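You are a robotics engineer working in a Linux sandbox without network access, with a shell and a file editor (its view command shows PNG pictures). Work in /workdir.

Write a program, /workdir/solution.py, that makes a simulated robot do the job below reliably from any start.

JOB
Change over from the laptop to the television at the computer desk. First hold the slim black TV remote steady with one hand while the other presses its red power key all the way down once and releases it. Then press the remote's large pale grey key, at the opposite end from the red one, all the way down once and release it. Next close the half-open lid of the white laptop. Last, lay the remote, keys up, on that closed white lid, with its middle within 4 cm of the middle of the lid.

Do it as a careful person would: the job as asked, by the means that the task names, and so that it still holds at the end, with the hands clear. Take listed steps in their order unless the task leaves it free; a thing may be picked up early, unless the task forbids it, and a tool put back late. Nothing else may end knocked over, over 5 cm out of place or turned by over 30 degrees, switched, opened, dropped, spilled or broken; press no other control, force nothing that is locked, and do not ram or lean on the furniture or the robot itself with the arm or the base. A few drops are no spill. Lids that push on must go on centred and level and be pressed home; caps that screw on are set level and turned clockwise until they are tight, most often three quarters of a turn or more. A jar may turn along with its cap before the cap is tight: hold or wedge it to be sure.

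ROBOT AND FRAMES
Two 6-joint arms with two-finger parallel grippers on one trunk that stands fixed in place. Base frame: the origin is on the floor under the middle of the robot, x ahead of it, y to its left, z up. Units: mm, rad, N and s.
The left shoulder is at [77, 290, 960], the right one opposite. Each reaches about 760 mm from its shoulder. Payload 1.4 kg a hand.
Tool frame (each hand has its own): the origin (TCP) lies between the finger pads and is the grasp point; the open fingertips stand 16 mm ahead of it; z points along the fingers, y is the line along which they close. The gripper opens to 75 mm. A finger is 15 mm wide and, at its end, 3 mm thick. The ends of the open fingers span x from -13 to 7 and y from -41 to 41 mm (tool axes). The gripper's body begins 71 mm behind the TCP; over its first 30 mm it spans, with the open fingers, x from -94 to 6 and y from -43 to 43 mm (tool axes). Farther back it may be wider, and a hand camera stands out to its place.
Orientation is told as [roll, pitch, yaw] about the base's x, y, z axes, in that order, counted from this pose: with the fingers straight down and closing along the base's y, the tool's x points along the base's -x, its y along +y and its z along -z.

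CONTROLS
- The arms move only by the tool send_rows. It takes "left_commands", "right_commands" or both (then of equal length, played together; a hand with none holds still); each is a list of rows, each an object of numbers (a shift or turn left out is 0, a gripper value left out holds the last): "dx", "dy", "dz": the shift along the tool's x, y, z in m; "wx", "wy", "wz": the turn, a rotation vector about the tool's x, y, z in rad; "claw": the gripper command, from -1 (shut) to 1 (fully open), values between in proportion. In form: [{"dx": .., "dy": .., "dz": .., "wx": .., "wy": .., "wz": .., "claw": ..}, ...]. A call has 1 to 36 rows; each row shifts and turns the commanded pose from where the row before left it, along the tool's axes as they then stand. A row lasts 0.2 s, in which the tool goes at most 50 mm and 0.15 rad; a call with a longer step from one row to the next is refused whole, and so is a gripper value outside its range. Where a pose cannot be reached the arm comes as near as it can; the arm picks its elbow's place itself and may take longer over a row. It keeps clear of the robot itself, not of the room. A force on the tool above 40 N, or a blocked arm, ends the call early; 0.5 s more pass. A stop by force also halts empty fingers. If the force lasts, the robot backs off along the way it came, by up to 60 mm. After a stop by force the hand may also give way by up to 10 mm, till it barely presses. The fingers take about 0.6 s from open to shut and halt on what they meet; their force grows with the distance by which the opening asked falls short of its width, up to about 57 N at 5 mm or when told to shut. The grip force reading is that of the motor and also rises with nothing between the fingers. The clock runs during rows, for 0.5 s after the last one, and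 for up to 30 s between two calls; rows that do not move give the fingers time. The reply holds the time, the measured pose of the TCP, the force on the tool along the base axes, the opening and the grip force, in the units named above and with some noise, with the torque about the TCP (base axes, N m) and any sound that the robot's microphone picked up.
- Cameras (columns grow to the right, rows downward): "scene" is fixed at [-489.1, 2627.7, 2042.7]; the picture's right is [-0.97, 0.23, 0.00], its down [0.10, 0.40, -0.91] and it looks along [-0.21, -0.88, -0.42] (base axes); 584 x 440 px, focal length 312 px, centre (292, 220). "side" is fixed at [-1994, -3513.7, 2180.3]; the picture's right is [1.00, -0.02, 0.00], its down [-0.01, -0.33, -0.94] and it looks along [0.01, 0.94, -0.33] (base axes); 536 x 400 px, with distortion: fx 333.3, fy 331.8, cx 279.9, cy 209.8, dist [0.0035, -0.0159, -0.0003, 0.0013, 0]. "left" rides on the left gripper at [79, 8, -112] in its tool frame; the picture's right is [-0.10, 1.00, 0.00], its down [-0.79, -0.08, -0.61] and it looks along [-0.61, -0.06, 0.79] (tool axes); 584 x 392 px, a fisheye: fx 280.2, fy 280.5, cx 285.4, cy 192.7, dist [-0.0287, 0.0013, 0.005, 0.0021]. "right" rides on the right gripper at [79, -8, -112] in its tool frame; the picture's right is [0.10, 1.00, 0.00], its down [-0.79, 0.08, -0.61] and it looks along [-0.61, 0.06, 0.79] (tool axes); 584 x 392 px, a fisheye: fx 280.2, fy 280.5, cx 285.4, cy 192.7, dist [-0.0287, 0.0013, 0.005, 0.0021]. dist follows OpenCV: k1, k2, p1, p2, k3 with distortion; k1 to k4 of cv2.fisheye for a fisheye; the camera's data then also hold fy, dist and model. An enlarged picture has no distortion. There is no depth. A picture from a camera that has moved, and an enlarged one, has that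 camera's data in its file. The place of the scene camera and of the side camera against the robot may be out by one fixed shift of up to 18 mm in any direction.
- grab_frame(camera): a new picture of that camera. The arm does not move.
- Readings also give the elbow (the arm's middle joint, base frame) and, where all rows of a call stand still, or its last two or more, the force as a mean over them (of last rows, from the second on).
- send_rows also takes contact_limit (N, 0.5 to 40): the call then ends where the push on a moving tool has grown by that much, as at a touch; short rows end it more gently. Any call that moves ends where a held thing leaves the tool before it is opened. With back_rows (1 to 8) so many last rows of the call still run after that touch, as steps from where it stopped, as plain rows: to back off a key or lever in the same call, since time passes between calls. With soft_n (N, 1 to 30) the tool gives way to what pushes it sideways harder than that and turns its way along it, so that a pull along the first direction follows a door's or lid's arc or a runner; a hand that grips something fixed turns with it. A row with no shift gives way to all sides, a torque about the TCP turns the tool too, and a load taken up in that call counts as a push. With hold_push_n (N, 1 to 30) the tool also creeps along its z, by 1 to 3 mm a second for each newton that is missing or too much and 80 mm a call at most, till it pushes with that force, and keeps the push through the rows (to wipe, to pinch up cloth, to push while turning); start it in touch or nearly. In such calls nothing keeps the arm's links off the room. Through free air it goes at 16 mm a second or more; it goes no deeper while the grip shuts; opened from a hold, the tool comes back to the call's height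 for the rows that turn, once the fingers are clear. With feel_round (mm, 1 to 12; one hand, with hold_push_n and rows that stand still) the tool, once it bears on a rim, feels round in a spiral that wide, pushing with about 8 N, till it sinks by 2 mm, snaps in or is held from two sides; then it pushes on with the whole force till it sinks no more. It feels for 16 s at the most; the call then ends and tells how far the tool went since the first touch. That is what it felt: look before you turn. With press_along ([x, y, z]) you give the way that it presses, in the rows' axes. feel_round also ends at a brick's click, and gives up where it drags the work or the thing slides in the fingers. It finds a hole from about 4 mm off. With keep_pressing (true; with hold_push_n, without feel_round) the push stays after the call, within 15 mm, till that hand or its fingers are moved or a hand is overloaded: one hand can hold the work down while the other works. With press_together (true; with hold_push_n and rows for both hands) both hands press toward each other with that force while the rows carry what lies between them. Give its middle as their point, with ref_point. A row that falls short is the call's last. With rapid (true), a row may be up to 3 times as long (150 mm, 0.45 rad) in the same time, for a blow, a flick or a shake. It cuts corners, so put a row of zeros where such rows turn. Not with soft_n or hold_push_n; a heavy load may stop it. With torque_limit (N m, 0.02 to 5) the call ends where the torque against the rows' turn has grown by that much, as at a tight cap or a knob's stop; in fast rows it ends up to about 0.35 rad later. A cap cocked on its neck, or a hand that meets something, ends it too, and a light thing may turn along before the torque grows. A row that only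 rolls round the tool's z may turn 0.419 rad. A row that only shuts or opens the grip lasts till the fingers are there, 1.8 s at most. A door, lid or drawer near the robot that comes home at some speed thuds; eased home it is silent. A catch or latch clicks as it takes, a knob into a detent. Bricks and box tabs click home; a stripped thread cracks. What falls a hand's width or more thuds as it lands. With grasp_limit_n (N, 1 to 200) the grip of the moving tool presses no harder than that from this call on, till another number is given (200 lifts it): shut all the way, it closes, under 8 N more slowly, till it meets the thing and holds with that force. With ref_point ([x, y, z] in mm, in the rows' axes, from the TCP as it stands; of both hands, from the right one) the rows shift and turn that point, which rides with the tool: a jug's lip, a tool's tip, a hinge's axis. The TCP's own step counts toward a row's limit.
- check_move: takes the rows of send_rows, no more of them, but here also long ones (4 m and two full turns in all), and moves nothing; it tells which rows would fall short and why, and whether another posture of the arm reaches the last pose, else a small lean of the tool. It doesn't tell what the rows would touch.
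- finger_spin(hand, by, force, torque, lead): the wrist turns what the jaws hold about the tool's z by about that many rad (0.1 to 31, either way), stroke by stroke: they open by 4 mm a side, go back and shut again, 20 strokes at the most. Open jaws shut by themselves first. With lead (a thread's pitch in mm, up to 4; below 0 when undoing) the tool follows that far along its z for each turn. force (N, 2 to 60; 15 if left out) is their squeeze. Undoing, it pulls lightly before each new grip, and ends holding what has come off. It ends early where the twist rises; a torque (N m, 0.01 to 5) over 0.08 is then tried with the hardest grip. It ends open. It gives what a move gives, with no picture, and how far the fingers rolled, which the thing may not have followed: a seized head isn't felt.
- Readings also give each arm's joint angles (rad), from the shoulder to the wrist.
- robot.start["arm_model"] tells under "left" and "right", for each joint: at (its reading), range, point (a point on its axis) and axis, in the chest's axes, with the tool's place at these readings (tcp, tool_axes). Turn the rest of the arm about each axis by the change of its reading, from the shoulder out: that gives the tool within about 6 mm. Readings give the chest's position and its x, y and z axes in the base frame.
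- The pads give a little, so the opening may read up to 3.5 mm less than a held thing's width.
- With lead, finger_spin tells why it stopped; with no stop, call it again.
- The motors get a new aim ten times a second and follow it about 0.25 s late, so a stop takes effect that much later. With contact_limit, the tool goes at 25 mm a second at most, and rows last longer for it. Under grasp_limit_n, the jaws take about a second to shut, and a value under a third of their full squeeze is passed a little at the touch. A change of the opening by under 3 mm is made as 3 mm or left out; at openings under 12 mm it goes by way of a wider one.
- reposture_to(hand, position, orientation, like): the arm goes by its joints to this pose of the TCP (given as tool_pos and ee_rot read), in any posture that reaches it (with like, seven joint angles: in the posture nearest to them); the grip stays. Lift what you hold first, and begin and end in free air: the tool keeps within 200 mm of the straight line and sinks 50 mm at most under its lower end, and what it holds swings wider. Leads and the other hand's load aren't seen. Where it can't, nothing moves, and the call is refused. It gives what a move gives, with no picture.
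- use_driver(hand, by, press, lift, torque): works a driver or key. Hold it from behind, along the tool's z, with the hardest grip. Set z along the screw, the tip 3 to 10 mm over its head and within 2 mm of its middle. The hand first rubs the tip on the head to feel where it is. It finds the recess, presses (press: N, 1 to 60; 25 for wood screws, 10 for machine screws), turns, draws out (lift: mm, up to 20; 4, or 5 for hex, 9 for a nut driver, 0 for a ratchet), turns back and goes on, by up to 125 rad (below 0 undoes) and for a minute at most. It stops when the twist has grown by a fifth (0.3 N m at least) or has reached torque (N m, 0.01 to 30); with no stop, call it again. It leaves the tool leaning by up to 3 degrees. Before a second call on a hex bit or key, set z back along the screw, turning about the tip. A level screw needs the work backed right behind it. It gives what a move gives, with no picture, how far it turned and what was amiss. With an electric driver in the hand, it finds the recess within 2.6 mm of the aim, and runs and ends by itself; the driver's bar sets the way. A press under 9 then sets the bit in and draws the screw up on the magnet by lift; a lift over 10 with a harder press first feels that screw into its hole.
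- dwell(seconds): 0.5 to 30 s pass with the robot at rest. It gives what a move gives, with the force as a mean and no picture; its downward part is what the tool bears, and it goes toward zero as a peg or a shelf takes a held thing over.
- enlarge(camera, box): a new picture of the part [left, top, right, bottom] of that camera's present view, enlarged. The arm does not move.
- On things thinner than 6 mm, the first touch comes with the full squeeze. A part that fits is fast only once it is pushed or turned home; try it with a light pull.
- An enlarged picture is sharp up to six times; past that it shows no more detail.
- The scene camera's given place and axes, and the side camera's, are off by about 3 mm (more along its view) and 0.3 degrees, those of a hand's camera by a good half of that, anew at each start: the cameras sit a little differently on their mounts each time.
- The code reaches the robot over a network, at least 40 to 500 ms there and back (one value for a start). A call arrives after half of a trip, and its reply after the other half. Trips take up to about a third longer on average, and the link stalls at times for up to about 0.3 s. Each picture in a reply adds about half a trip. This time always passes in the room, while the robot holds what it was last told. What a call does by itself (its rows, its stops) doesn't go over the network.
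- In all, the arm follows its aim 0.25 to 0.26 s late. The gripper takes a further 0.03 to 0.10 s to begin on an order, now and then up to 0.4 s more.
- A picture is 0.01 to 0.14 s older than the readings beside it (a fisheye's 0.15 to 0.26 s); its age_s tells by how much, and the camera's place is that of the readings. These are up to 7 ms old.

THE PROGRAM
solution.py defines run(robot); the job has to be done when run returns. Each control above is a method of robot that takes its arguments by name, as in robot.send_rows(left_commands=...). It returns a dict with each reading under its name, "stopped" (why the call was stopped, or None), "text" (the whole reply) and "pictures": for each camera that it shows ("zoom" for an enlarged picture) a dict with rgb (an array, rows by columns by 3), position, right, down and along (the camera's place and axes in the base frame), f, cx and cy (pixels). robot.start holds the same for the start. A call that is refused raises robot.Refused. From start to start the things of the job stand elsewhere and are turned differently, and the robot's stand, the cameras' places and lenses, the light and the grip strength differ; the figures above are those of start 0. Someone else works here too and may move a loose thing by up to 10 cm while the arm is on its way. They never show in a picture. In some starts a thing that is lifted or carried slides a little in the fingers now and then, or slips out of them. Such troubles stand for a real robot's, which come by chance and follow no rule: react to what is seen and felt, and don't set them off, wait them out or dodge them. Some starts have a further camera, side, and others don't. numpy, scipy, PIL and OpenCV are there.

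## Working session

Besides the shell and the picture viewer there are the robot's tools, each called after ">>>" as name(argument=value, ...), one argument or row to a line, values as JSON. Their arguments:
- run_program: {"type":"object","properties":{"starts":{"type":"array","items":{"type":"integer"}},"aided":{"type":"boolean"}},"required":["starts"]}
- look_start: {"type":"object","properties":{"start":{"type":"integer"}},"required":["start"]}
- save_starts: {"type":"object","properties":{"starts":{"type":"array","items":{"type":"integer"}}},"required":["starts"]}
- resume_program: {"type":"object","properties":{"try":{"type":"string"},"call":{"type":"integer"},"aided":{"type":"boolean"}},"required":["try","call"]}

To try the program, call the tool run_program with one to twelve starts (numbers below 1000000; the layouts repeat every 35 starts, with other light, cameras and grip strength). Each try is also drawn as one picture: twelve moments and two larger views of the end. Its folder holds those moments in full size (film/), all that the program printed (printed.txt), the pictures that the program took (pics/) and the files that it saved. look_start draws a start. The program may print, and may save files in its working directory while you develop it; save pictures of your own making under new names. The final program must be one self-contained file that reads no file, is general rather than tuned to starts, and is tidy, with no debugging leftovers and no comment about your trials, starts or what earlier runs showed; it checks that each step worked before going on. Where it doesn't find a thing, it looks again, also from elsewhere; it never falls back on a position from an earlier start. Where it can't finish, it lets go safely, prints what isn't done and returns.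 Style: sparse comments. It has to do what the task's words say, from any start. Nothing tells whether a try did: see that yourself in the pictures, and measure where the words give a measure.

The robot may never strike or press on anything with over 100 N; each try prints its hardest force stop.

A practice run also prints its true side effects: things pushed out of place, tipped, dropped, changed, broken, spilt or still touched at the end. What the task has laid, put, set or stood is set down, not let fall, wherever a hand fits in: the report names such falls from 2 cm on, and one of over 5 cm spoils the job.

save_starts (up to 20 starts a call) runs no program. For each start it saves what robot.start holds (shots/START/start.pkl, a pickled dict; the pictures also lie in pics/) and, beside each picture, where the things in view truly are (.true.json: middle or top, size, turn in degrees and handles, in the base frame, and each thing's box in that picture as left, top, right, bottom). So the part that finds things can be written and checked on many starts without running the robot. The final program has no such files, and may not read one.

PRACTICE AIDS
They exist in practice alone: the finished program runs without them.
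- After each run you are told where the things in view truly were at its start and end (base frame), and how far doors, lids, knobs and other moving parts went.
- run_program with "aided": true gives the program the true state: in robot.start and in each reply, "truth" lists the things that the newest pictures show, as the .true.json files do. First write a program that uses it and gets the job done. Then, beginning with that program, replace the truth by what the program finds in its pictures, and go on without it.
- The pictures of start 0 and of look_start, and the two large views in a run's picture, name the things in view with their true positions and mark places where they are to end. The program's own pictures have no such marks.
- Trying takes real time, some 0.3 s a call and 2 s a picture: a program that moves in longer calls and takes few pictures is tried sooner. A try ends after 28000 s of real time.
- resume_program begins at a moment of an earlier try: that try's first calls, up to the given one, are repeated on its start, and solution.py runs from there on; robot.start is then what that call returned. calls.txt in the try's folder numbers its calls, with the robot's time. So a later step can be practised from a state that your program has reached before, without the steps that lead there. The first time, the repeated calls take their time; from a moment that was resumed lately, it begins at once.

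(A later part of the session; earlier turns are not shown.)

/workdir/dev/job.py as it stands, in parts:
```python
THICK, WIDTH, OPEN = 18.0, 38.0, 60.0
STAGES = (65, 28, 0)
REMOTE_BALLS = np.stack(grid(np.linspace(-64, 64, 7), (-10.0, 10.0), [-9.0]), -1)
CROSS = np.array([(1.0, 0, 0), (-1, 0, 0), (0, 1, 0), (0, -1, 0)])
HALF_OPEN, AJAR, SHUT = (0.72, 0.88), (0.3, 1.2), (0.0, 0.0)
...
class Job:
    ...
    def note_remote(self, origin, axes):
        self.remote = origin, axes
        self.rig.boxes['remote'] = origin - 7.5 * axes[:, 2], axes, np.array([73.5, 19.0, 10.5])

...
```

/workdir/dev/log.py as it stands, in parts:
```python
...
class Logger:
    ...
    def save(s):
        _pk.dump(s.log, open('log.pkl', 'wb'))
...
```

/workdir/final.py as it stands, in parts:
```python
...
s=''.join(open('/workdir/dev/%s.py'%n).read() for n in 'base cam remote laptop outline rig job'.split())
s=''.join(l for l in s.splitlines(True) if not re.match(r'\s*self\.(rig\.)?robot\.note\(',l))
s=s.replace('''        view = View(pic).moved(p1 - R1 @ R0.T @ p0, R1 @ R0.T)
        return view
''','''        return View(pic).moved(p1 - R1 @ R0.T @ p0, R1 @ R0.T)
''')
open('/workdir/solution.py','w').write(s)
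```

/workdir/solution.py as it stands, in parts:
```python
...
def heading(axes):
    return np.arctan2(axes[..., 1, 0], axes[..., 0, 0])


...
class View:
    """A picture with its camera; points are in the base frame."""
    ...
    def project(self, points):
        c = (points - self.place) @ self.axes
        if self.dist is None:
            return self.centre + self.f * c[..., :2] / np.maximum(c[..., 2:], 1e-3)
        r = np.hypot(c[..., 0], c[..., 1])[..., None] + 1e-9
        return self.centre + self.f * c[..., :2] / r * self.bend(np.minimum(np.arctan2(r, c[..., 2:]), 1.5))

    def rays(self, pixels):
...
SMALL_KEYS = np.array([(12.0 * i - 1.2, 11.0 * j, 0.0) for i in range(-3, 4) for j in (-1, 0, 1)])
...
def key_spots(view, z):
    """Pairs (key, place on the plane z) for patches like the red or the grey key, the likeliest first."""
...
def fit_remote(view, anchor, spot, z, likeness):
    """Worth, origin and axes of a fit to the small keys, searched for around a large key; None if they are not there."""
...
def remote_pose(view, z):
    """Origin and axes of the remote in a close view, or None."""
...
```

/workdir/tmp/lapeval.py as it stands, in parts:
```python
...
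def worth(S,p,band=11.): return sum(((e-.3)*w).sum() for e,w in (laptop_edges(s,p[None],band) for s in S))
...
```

```bash
cd /workdir; sed -n 125,184p runs/034_start1070/calls.txt | tr '\n' ';'; ls runs/034_start1070/pics | sed -n 80,130p | tr '\n' ' '; python3 - <<'E'
from PIL import Image, ImageDraw
n=['161_zoom','163_zoom','165_zoom','172_zoom','179_left','180_right','183_right','184_zoom']
im=Image.new('RGB',(4*450,2*450)); d=ImageDraw.Draw(im)
for i,k in enumerate(n):
    t=Image.open(f'/workdir/runs/034_start1070/pics/{k}.png').convert('RGB'); s=450/max(t.size); t=t.resize((int(t.width*s),int(t.height*s)))
    im.paste(t,((i%4)*450,(i//4)*450)); d.text(((i%4)*450+3,(i//4)*450+3),k,fill=(255,255,0))
im.save('/tmp/m1070.png')
E
sed -n 326,414p solution.py
```

```text
125 273.7 s send_rows;126 274.1 s enlarge;127 276.6 s send_rows;128 277.0 s enlarge;129 280.1 s send_rows;130 280.5 s enlarge;131 283.3 s send_rows;132 283.8 s enlarge;133 286.8 s send_rows;134 287.2 s enlarge;135 292.1 s send_rows;136 293.6 s send_rows;137 295.4 s send_rows;138 297.1 s send_rows;139 299.2 s send_rows;140 299.6 s enlarge;141 301.6 s send_rows;142 303.7 s send_rows;143 309.1 s send_rows;144 311.0 s send_rows;145 314.5 s send_rows;146 314.9 s grab_frame;147 315.5 s grab_frame;148 317.3 s enlarge;149 322.5 s send_rows;150 322.9 s grab_frame;151 323.6 s enlarge;152 327.7 s send_rows;153 331.8 s send_rows;154 333.8 s send_rows;155 334.2 s enlarge;156 336.7 s send_rows;157 338.1 s send_rows;158 338.5 s enlarge;159 340.9 s send_rows;160 343.1 s send_rows;161 343.5 s enlarge;162 345.3 s send_rows;163 345.7 s enlarge;164 348.0 s send_rows;165 348.4 s enlarge;166 350.5 s send_rows;167 350.9 s enlarge;168 353.1 s send_rows;169 354.9 s send_rows;170 356.6 s send_rows;171 358.4 s send_rows;172 360.1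 s send_rows;173 362.6 s send_rows;174 363.0 s enlarge;175 365.3 s send_rows;176 367.4 s send_rows;177 374.5 s send_rows;178 376.4 s send_rows;179 380.0 s send_rows;180 380.4 s grab_frame;181 381.0 s grab_frame;182 382.7 s enlarge;183 386.9 s send_rows;184 390.5 s send_rows;146_zoom.png 151_zoom.json 151_zoom.png 153_zoom.json 153_zoom.png 156_zoom.json 156_zoom.png 158_zoom.json 158_zoom.png 161_zoom.json 161_zoom.png 163_zoom.json 163_zoom.png 165_zoom.json 165_zoom.png 172_zoom.json 172_zoom.png 179_left.json 179_left.png 180_right.json 180_right.png 181_zoom.json 181_zoom.png 183_right.json 183_right.png 184_zoom.json 184_zoom.png 189_zoom.json 189_zoom.png 192_zoom.json 192_zoom.png 195_zoom.json 195_zoom.png 198_zoom.json 198_zoom.png 200_zoom.json 200_zoom.png 202_zoom.json 202_zoom.png 209_zoom.json 209_zoom.png 216_left.json 216_left.png 217_right.json 217_right.png 218_zoom.json 218_zoom.png             i, j = np.round((key[:2] + (50, 25)) / GRAIN).astype(int) - reach
            patch = like[j:j + 2 * reach + 1, i:i + 2 * reach + 1]
            v, u = np.unravel_index(patch.argmax(), patch.shape)
            if patch[v, u] > 0.45 and 0 < min(u, v) and max(u, v) < 2 * reach:
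                lines = patch[v, u - 1:u + 2], patch[v - 1:v + 2, u]
                peak = np.array([i + u, j + v]) + [0.5 * (w[0] - w[2]) / (w[0] - 2 * w[1] + w[2] - 1e-9) for w in lines]
                model.append(key)
                found.append(top + axes[:, :2] @ (peak * GRAIN - (50, 25)))
        if len(model) < 9:
            return None
        origin, axes, miss = solve_pose(view, np.array(model), view.project(np.array(found)), origin, axes, z)
    to_key = origin + axes @ anchor - view.place
    off_spot = np.linalg.norm(np.cross(to_key, unit(spot - view.place)))
    beside = np.abs(np.array(model)[miss < 0.6, 0] - anchor[0]) < 25
    if len(beside) < 9 or (anchor is GREY_KEY and beside.sum() < 2):
        return None
    if off_spot > 4.5 or axes[2, 2] < 0.93 or abs(origin[2] - z) > 60:
        return None
    return len(beside) - 8 * np.sqrt((miss ** 2).mean()), origin, axes


def remote_pose(view, z):
    """Origin and axes of the remote in a close view, or None."""
    for key, spot in key_spots(view, z + 2)[:4]:
        fits = [fit for likeness in (disc_likeness, ring_likeness) if (fit := fit_remote(view, key, spot, z, likeness))]
        if fits:
            return max(fits, key=lambda fit: fit[0])[1:]
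    return None


BASE_TOP, LID_TOP, HINGE, LID_LENGTH = 750.0, 757.0, np.array([-99.5, 0.0, 13.0]), 202.0
LAPTOP_HALF, MAT_HALF = np.array([102.5, 156.0]), np.array([220.0, 137.5])


class Laptop:
    """Its frame: origin on the desk under its middle, x from the hinge to the front."""

    def __init__(self, x, y, yaw, angle):
        self.centre, self.yaw, self.angle, self.axes = np.array([x, y, DESK]), yaw, angle, turned(yaw)

    def shut(self):
        return self.angle == 0

    def covers(self, place):
        return (np.abs((place[:2] - self.centre[:2]) @ self.axes[:2, :2]) < LAPTOP_HALF).all()

    def on_lid(self, radius, along, angle, above=0.0):
        """Places over the lid's outer face."""
        r, u, a, d = np.broadcast_arrays(radius, along, angle, above + 4.0)
        local = np.stack([r * np.cos(a) - d * np.sin(a), u, r * np.sin(a) + d * np.cos(a)], -1)
        return self.centre + (HINGE + local) @ self.axes.T

    def base_box(self):
        return self.centre + 5 * UP, self.axes, np.r_[LAPTOP_HALF, 5.0]

    def lid_box(self, angle=None):
        angle = self.angle if angle is None else angle
        return self.on_lid(LID_LENGTH / 2, 0, angle, -3), self.axes @ turned(-angle, 1), np.r_[LAPTOP_HALF, 3.0]


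def rim(half, step):
    """Points round a rectangle, and their outward normals."""
    points, normals = [], []
    for axis, side in zip(*grid((0, 1), (-1, 1))):
        count = round(2 * half[1 - axis] / step)
        along = (np.arange(count) + 0.5) / count * 2 - 1
        points.append(np.roll(np.c_[0 * along + side, along], axis, 1) * half)
        normals.append(np.roll(np.c_[0 * along + side, 0 * along], axis, 1))
    return np.concatenate(points), np.concatenate(normals)


def level(xy, z):
    return np.concatenate([xy, np.broadcast_to(z, xy.shape[:-1])[..., None]], -1)


class Sight:
    """A hand camera's view past the shut fingers, as log brightness and paleness."""

    def __init__(self, view):
        self.view, free = view, past_fingers(np.dstack(np.indices(view.rgb.shape[:2])[::-1]))
        colour = np.log(cv2.GaussianBlur(view.rgb.astype(np.float32), (0, 0), 0.7) + 4)
        red, green, blue = np.moveaxis(colour, -1, 0)
        light = green - np.percentile(green[free], 90)
        self.image = np.dstack([light, green - red, blue - green, free]).astype(np.float32)
        self.wood = np.min(np.percentile((blue - red)[free & (light > -1)], (9, 90)) + (0.05, -0.2))

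    def across(self, poses, inner, outer):
        """For outlines at poses (x, y, yaw): brightness and whiteness inside, the steps over them, and where they are seen."""
        turns, origins = np.swapaxes(turned(poses[:, 2]), 1, 2), level(poses[:, None, :2], DESK)
```

View /tmp/m1070.png

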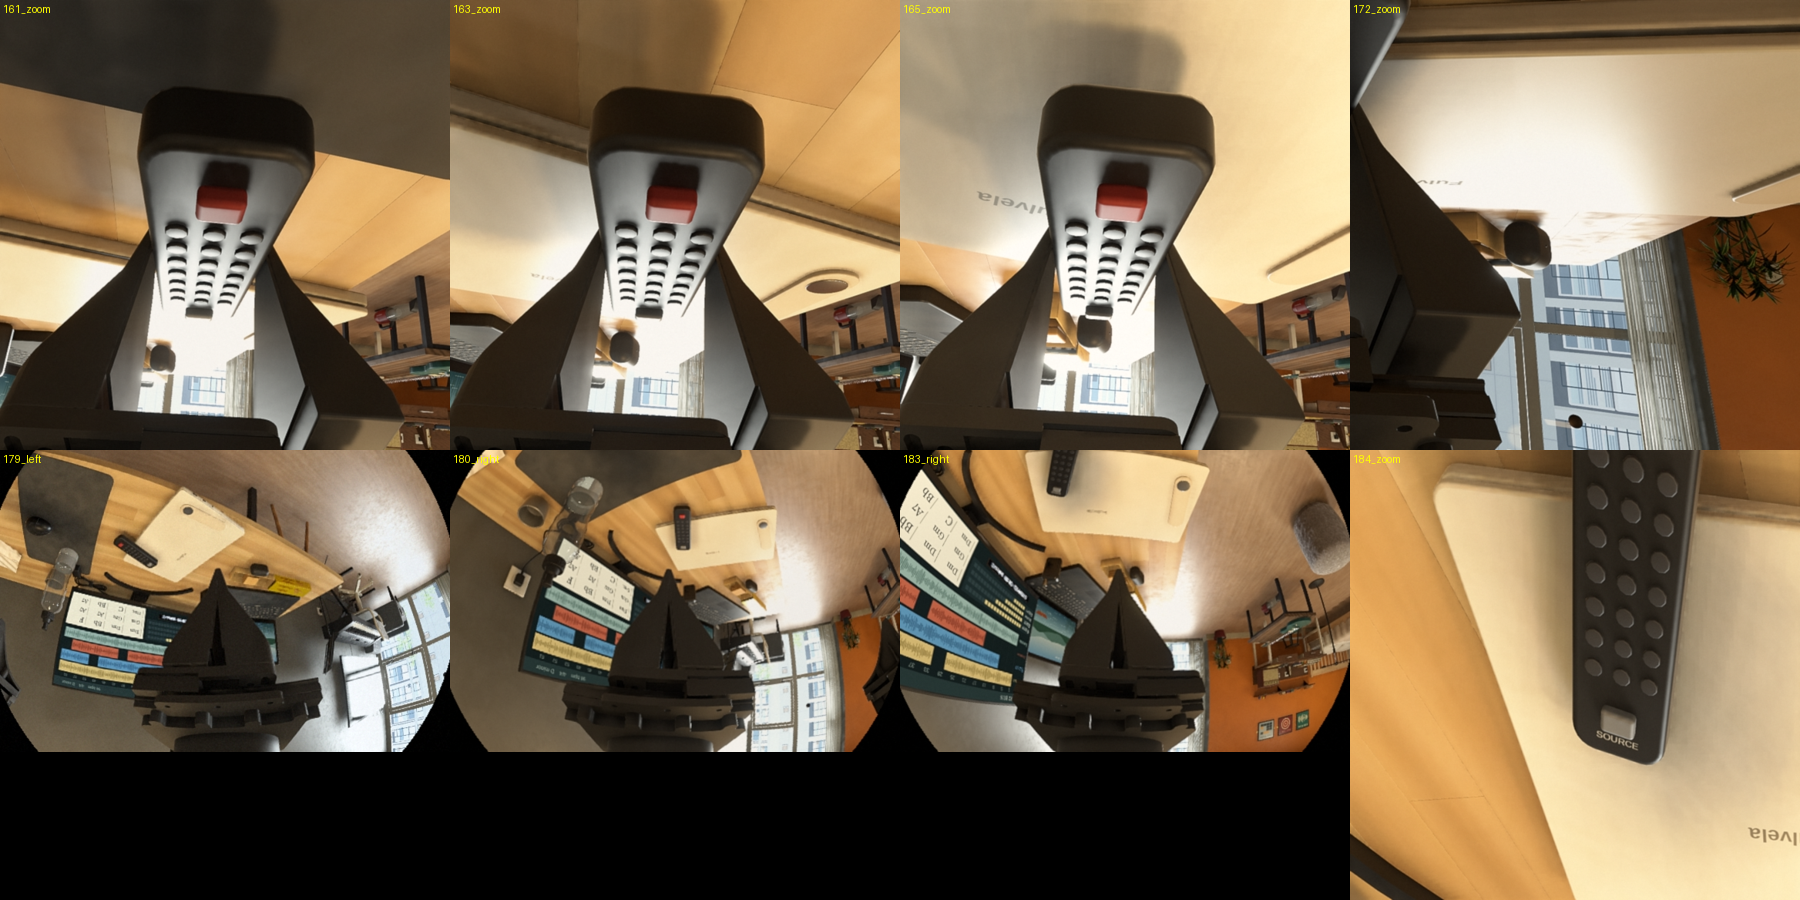

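```bash
cd /workdir; ls dev; cat final.py; cat runs/034_start1070/pics/165_zoom.json; cat > /tmp/chk.py <<'E'
import sys, json, numpy as np
sys.path.insert(0,'/workdir')
import solution as S
from PIL import Image
def load(p):
    d=json.load(open(p+'.json')); d['rgb']=np.array(Image.open(p+'.png').convert('RGB')); return d
for k,z in (('156',760),('158',790),('161',795),('163',795),('165',795)):
    d=load(f'/workdir/runs/034_start1070/pics/{k}_zoom')
    v=S.View(d)
    for dz in (-15,0,15):
        r=S.remote_pose(v,z+dz)
        if r is None: print(k,z+dz,None); continue
        o,a=r
        print(k,z+dz,'in camera',np.round((o-v.place)@v.axes,1),'base',np.round(o,1),'heading',round(np.degrees(S.heading(a)),1),'tilt',round(np.degrees(np.arccos(a[2,2])),1))
E
python3 /tmp/chk.py
```

```text
aided.py
all.py
audit.py
base.py
body.py
calls.py
cam.py
creep.py
creep2.py
creep3.py
creep4.py
e1.py
e10.py
e11.py
e12.py
e13.py
e14.py
e15.py
e16.py
e17.py
e2.py
e3.py
e4.py
e5.py
e6.py
e7.py
e8.py
e9.py
job.py
laptop.py
layouts.py
ld.py
log.py
mix.py
mixrep.py
mock.py
mockall.sh
mont.py
outline.py
remote.py
rep.py
rig.py
show.py
views.py
vis.py
import re
s=''.join(open('/workdir/dev/%s.py'%n).read() for n in 'base cam remote laptop outline rig job'.split())
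s=''.join(l for l in s.splitlines(True) if not re.match(r'\s*self\.(rig\.)?robot\.note\(',l))
s=s.replace('''        view = View(pic).moved(p1 - R1 @ R0.T @ p0, R1 @ R0.T)
        return view
''','''        return View(pic).moved(p1 - R1 @ R0.T @ p0, R1 @ R0.T)
''')
open('/workdir/solution.py','w').write(s)
{"position": [499.4, -74.9, 846.9], "right": [-0.8232, 0.562, -0.0803], "down": [0.1114, 0.2987, 0.9478], "along": [0.5566, 0.7713, -0.3086], "f": 501.4, "cx": 273.9, "cy": 366.6, "age_s": 0.226}156 745 None
156 760 in camera [ -1.8  -3.4 146.8] base [ 343.8 -158.   761.3] heading 51.0 tilt 2.0
156 775 None
158 775 None
158 790 in camera [ -1.8  -3.5 147. ] base [ 342.8 -158.5  797.8] heading 50.8 tilt 2.0
158 805 in camera [ -1.8  -3.4 146.6] base [ 342.5 -158.9  798. ] heading 50.8 tilt 2.0
161 780 in camera [ -1.8  -3.  147.4] base [423.4 -95.7 794.5] heading 51.0 tilt 2.1
161 795 in camera [ -1.8  -3.4 146.6] base [422.9 -96.4 794.4] heading 51.0 tilt 2.0
161 810 None
163 780 None
163 795 in camera [ -1.8  -3.4 146.7] base [501.4 -28.4 797.3] heading 51.0 tilt 1.9
163 810 None
165 780 None
165 795 in camera [106.7  30.4 216. ] base [535.1 160.8 800.5] heading 82.9 tilt 0.9
165 810 None
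```

```bash
cd /workdir; cat > /tmp/chk2.py <<'E'
import sys, json, numpy as np, cv2
sys.path.insert(0,'/workdir')
import solution as S
from PIL import Image
def load(p):
    d=json.load(open(p+'.json')); d['rgb']=np.array(Image.open(p+'.png').convert('RGB')); return d
d=load('/workdir/runs/034_start1070/pics/165_zoom'); v=S.View(d)
im=d['rgb'].copy()
for z in (790,795,800):
  for key,spot in S.key_spots(v,z+2)[:4]:
    for L in (S.disc_likeness,S.ring_likeness):
        f=S.fit_remote(v,key,spot,z,L)
        print(z,'red' if key is S.RED_KEY else 'grey',np.round(v.project(spot)),L.__name__,f and (round(f[0],1),np.round(f[1])))
        if f:
            for uv in v.project(f[1]+S.SMALL_KEYS@f[2].T): cv2.circle(im,tuple(int(x) for x in uv),2,(0,255,0) if L is S.disc_likeness else (255,0,255),-1)
Image.fromarray(im).resize((900,900)).save('/tmp/f.png')
E
python3 /tmp/chk2.py; grep -n "def in_hand" -A18 dev/job.py; cat dev/mockall.sh; sed -n 1,40p dev/mock.py
```

```text
790 red [518. 394.] disc_likeness None
790 red [518. 394.] ring_likeness None
790 red [523. 405.] disc_likeness None
790 red [523. 405.] ring_likeness None
790 red [289. 255.] disc_likeness None
790 red [289. 255.] ring_likeness (np.float64(17.1), array([582.,  36., 799.]))
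795 red [518. 394.] disc_likeness None
795 red [518. 394.] ring_likeness None
795 red [523. 405.] disc_likeness None
795 red [523. 405.] ring_likeness (np.float64(4.3), array([535., 161., 801.]))
795 red [289. 255.] disc_likeness None
795 red [289. 255.] ring_likeness (np.float64(20.0), array([582.,  36., 798.]))
800 red [518. 394.] disc_likeness None
800 red [518. 394.] ring_likeness None
800 red [289. 255.] disc_likeness None
800 red [289. 255.] ring_likeness (np.float64(20.0), array([582.,  36., 798.]))
800 red [523. 405.] disc_likeness None
800 red [523. 405.] ring_likeness (np.float64(4.4), array([534., 156., 801.]))
235:    def in_hand(self, hand, grip):
236-        """The tool's pose in the held remote's frame, as seen now; None if the remote has left the fingers."""
237-        p, R = self.rig.pose(hand)
238-        self.note_remote(*compose(p, R, -grip[1].T @ grip[0], grip[1].T))
239-        if not self.holding():
240-            return None
241-        seen = self.spot_remote(hand, self.remote[0])
242-        if seen:
243-            self.note_remote(*seen[1:])
244-        origin, axes = self.remote
245-        return axes.T @ (p - origin), axes.T @ R
246-
247-    def free_round(self, balls):
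248-        """Distance of points to what stands higher than the remote lies."""
249-        low = ('desk', 'remote', 'base', 'lid') if self.laptop.shut() else ('desk', 'remote')
250-        return np.min([box_distance(balls, box) for name, box in self.rig.boxes.items() if name not in low], axis=0)
251-
252-    def carry_room(self, hand, states, grip):
253-        """Free room round arm and held remote; a state is the remote's x, y, z and heading."""
cd /workdir; timeout 1500 python3 dev/mock.py $1 $(seq 0 2 34) > tmp/m0.txt 2>&1 & cd /workdir; timeout 1500 python3 dev/mock.py $1 $(seq 1 2 34) > tmp/m1.txt 2>&1; wait; cat tmp/m0.txt tmp/m1.txt > tmp/mall.txt
"""Kinematic stand-in for the robot with faked perception, to test the planning."""
import pickle,sys,time,os,traceback
for _f in ('base','cam','remote','laptop','outline','rig','job','layouts'): exec(open(f'/workdir/dev/{_f}.py').read())
np.set_printoptions(precision=1,suppress=True,linewidth=200)
class Mock:
    class Refused(Exception): pass
    def __init__(s,i,seed=None):
        s.start=pickle.load(open(f'/workdir/shots/{i}/start.pkl','rb'));s.T=truth(i);c,a=desk(i)
        s.T['grey mouse pad']=dict(name='grey mouse pad',centre=list(c)+[741],yaw=np.degrees(a)-3)
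        s.aim={h:[np.array(s.start[h+'_tool_pos']),rpy_matrix(s.start[h+'_ee_rot'])] for h in SIDE}
        s.q={h:joints(h,*s.aim[h]) for h in SIDE};s.gap={h:75. for h in SIDE}
        r=s.T['tv remote'];s.rem=[np.r_[r['centre'][:2],760.],turned(np.radians(r['yaw']-90))];s.held=None
        l=s.T['white laptop'];f=np.array(l['centre'])-s.T['white laptop lid']['pivot'];s.lap=Laptop(*l['centre'][:2],math.atan2(f[1],f[0]),0.78)
        s.obst={'mouse':(np.r_[to_base(i,[9,-62]),760],turned(a),np.array([30,50,18])),'bottle':(np.r_[to_base(i,[117,46]),874],turned(a),np.array([36,36,132]))}
        s.g=seed and np.random.default_rng(seed+i);s.i=i;s.shoves=0;s.shove(1)
        s.beside={};s.n=0;s.notes=[];s.down={};s.presses=[];s.low={};s.rows=0
    def shove(s,chance):
        if not s.g or s.shoves>2 or s.g.uniform()>chance or s.lap.covers(s.rem[0]): return
        c,a=desk(s.i);s.shoves+=1
        for _ in range(500):
            d=s.g.uniform(-100,100,2);o=s.rem[0]+np.r_[d,0];b=o+np.stack(grid(np.linspace(-73,73,9),(-19.,19.),[-9.]),-1)@s.rem[1].T
            if 45<np.linalg.norm(d)<100 and min(box_distance(b,x).min() for x in list(s.obst.values())+[s.lap.base_box()])>15 and (np.abs((b-np.r_[c,0])@turned(a-.052))[:,:2]<MAT_HALF+5).all(): s.rem[0]=o;return
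    def truths(s):
        s.T['white laptop lid']['now']=np.degrees(s.lap.angle);return list(s.T.values())
    def note(s,tag,**kw): s.notes.append((tag,kw))
    def rep(s,text=''):
        r=dict(s.start);r['text']=text;r['stopped']=None
        for h in SIDE:
            p,R=arm_fk(h,s.q[h]);r[h+'_tool_pos']=list(p);r[h+'_ee_rot']=list(Rotation.from_matrix(R@DOWN).as_euler('xyz'));r[h+'_finger_gap']=s.gap[h]
        return r
    def send_rows(s,**kw):
        s.n+=1;text=''
        if s.n==getattr(s,'pending',0) and not s.held: s.shove(.5)
        for h in SIDE:
            rows=kw.get(h+'_commands') or [];assert len(rows)<=36
            for w in rows:
                s.rows+=1
                d=np.array([w.get(k,0) for k in('dx','dy','dz')])*1000;a=np.array([w.get(k,0) for k in('wx','wy','wz')])
                assert np.linalg.norm(d)<=50 and np.linalg.norm(a)<=.15
                A=s.aim[h];A[0]=A[0]+A[1]@d;A[1]=A[1]@rot(a);q=joints(h,*A)
```

View /tmp/f.png

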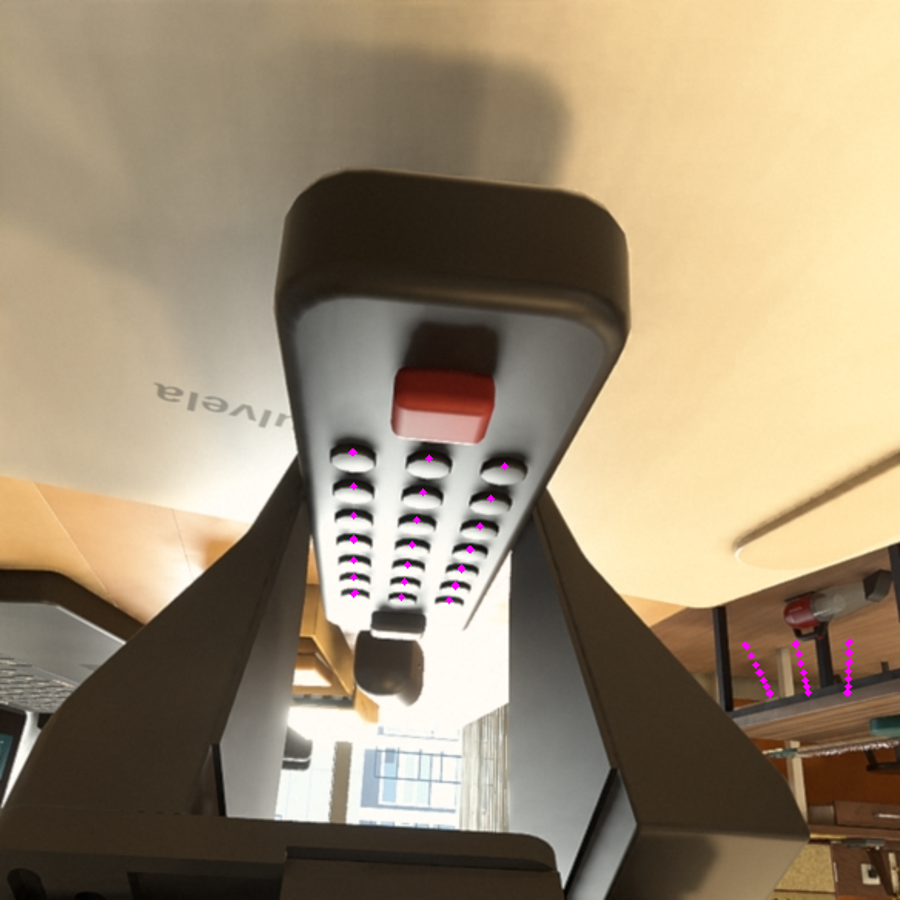

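```bash
cd /workdir; nproc; cat > /tmp/worth.py <<'E'
import os
os.environ['OMP_NUM_THREADS']='1';os.environ['OPENBLAS_NUM_THREADS']='1'
import sys, json, glob, pickle, time, numpy as np, cv2
cv2.setNumThreads(1)
sys.path.insert(0,'/workdir')
import solution as S
from PIL import Image
from multiprocessing import Pool
def one(p):
    d=json.load(open(p[:-4]+'.json')); d['rgb']=np.array(Image.open(p).convert('RGB')); v=S.View(d)
    out=[]
    for z in (762,790):
        for n,(key,spot) in enumerate(S.key_spots(v,z+2)[:4]):
            fits=[f for L in (S.disc_likeness,S.ring_likeness) if (f:=S.fit_remote(v,key,spot,z,L))]
            if fits:
                f=max(fits,key=lambda f:f[0]); out.append((z,n,key is S.RED_KEY,f[0],f[1],f[2],v.rays(v.project(f[1]))[2]))
        if any(o[3]>12 for o in out): break
    return p,out
if __name__=='__main__':
    ps=sorted(glob.glob('/workdir/runs/034_*/pics/*_zoom.png')); t=time.time(); res=[]
    with Pool(2) as P:
        for r in P.imap_unordered(one,ps):
            res.append(r)
            if time.time()-t>420: break
    pickle.dump(res,open('/tmp/worth.pkl','wb')); print(len(res),len(ps),time.time()-t)
E
timeout 500 python3 /tmp/worth.py; python3 - <<'E'
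import pickle,numpy as np
res=pickle.load(open('/tmp/worth.pkl','rb'))
best=[max(o[3] for o in out) for p,out in res if out]
print('none',sum(not out for p,out in res),'hist',np.histogram(best,[-5,2,4,6,8,10,12,14,16,18,22]))
for p,out in sorted(res):
    if not out: continue
    b=max(out,key=lambda o:o[3])
    bad=[o for o in out if np.linalg.norm(o[4]-b[4])>8 or o[5][:,0]@b[5][:,0]<0.95]
    if bad or b[3]<9: print(p[14:],[(o[0],o[1],o[2],round(float(o[3]),1),np.round(o[4]).tolist(),round(float(o[6]),2)) for o in out])
E
```

```text
2
428 428 143.07618284225464
none 43 hist (array([  0,   1,   1,   0,   4,  12,  18,  17,  39, 293]), array([-5,  2,  4,  6,  8, 10, 12, 14, 16, 18, 22]))
034_start1056/pics/170_zoom.png [(762, 0, False, 10.0, [478.0, -228.0, 758.0], -0.35), (762, 1, True, 14.7, [486.0, -238.0, 756.0], -0.33)]
034_start1056/pics/174_zoom.png [(790, 0, False, 9.0, [493.0, -133.0, 791.0], -0.33), (790, 1, True, 9.0, [493.0, -133.0, 791.0], -0.33)]
034_start1056/pics/178_zoom.png [(790, 0, False, 4.4, [522.0, 60.0, 787.0], -0.36), (790, 1, True, 8.1, [534.0, 59.0, 787.0], -0.33)]
034_start1061/pics/165_zoom.png [(762, 0, True, 2.9, [468.0, -60.0, 758.0], -0.29)]
034_start1070/pics/146_zoom.png [(762, 0, False, 8.9, [353.0, -159.0, 764.0], -0.91), (790, 0, False, 8.9, [353.0, -159.0, 764.0], -0.91)]
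034_start1073/pics/166_zoom.png [(790, 0, True, 4.7, [510.0, 24.0, 797.0], -0.19)]
034_start1074/pics/166_zoom.png [(762, 0, True, 17.6, [447.0, -123.0, 761.0], -0.33), (762, 1, False, 17.6, [447.0, -123.0, 761.0], -0.33), (762, 2, False, 11.4, [448.0, -101.0, 760.0], -0.39)]
```

```bash
cd /workdir; cp solution.py tmp/solution_034.py; python3 - <<'E'
p='dev/remote.py'; s=open(p).read()
old=s[s.index('def remote_pose(view, z):'):]
print(old)
new='''def remote_pose(view, z):
    """Origin and axes of the remote in a close view, or None."""
    worth, pose = 6.0, None
    for key, spot in key_spots(view, z + 2)[:4]:
        for likeness in (disc_likeness, ring_likeness):
            fit = fit_remote(view, key, spot, z, likeness)
            if fit and fit[0] > worth:
                worth, pose = fit[0], fit[1:]
        if worth > 15:
            break
    return pose
'''
head='''def remote_pose(view, z):
    """Origin and axes of the remote in a close view, or None."""
    for key, spot in key_spots(view, z + 2)[:4]:
        fits = [fit for likeness in (disc_likeness, ring_likeness) if (fit := fit_remote(view, key, spot, z, likeness))]
        if fits:
            return max(fits, key=lambda fit: fit[0])[1:]
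    return None
'''
assert head in s
open(p,'w').write(s.replace(head,new))
p='dev/job.py'; s=open(p).read()
old='''        if seen:
            self.note_remote(*seen[1:])
        origin, axes = self.remote
'''
assert s.count(old)==1
open(p,'w').write(s.replace(old,'''        if seen and (np.abs((p - seen[1]) @ seen[2]) < BETWEEN_FINGERS).all():
            self.note_remote(*seen[1:])
        origin, axes = self.remote
''').replace("STAGES = (65, 28, 0)\n","STAGES = (65, 28, 0)\nBETWEEN_FINGERS = (80, 12, 30)\n"))
E
python3 final.py; diff tmp/solution_034.py solution.py; python3 -m pyflakes solution.py 2>&1 | head; python3 /tmp/chk.py; timeout 400 python3 dev/mock.py 0 3 9 2>&1 | tail -8 | cut -c1-260; ls runs | sed 's/.*start//' | sort -n | uniq | tr '\n' ' '
```

```text
def remote_pose(view, z):
    """Origin and axes of the remote in a close view, or None."""
    for key, spot in key_spots(view, z + 2)[:4]:
        fits = [fit for likeness in (disc_likeness, ring_likeness) if (fit := fit_remote(view, key, spot, z, likeness))]
        if fits:
            return max(fits, key=lambda fit: fit[0])[1:]
    return None

348a349
>     worth, pose = 6.0, None
350,353c351,357
<         fits = [fit for likeness in (disc_likeness, ring_likeness) if (fit := fit_remote(view, key, spot, z, likeness))]
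<         if fits:
<             return max(fits, key=lambda fit: fit[0])[1:]
<     return None
---
>         for likeness in (disc_likeness, ring_likeness):
>             fit = fit_remote(view, key, spot, z, likeness)
>             if fit and fit[0] > worth:
>                 worth, pose = fit[0], fit[1:]
>         if worth > 15:
>             break
>     return pose
731a736
> BETWEEN_FINGERS = (80, 12, 30)
965c970
<         if seen:
---
>         if seen and (np.abs((p - seen[1]) @ seen[2]) < BETWEEN_FINGERS).all():
python3.13: No module named pyflakes
156 745 None
156 760 in camera [ -1.8  -3.4 146.8] base [ 343.8 -158.   761.3] heading 51.0 tilt 2.0
156 775 None
158 775 None
158 790 in camera [ -1.8  -3.5 147. ] base [ 342.8 -158.5  797.8] heading 50.8 tilt 2.0
158 805 in camera [ -1.8  -3.4 146.6] base [ 342.5 -158.9  798. ] heading 50.8 tilt 2.0
161 780 in camera [ -1.8  -3.  147.4] base [423.4 -95.7 794.5] heading 51.0 tilt 2.1
161 795 in camera [ -1.8  -3.4 146.6] base [422.9 -96.4 794.4] heading 51.0 tilt 2.0
161 810 None
163 780 None
163 795 in camera [ -1.8  -3.4 146.7] base [501.4 -28.4 797.3] heading 51.0 tilt 1.9
163 810 None
165 780 None
165 795 in camera [ -1.8  -3.4 146.8] base [582.2  36.3 798.5] heading 51.2 tilt 1.4
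165 810 None
3 off 3 r/r1 g/r0  plan 74r10 85l01 pr 37@18/506 36@8/462 lid [('l', 20)] lay [('r', 53, 0)] m44 b70 a42 j5 w93 l10 r73 102 33 23s
9 off 3 r/l1 g/r0  plan 68l10 77r01 pr 36@18/587 35@8/500 lid [('l', 31)] lay [('l', 40, 0)] m91 b159 a37 j3 w131 l18 r33 101 31 12s
0 1 3 5 6 7 8 9 12 13 14 19 20 22 27 29 30 33 36 38 41 44 49 50 68 70 71 72 73 74 75 76 77 78 79 80 81 82 83 84 85 86 87 88 89 90 91 92 93 94 95 96 98 99 100 101 102 103 104 105 106 108 110 112 113 114 115 117 120 121 122 123 124 126 127 131 132 133 134 138 143 149 152 156 158 173 187 1052 1054 1056 1061 1063 1070 1071 1073 1074 1075 1080 1081 
```

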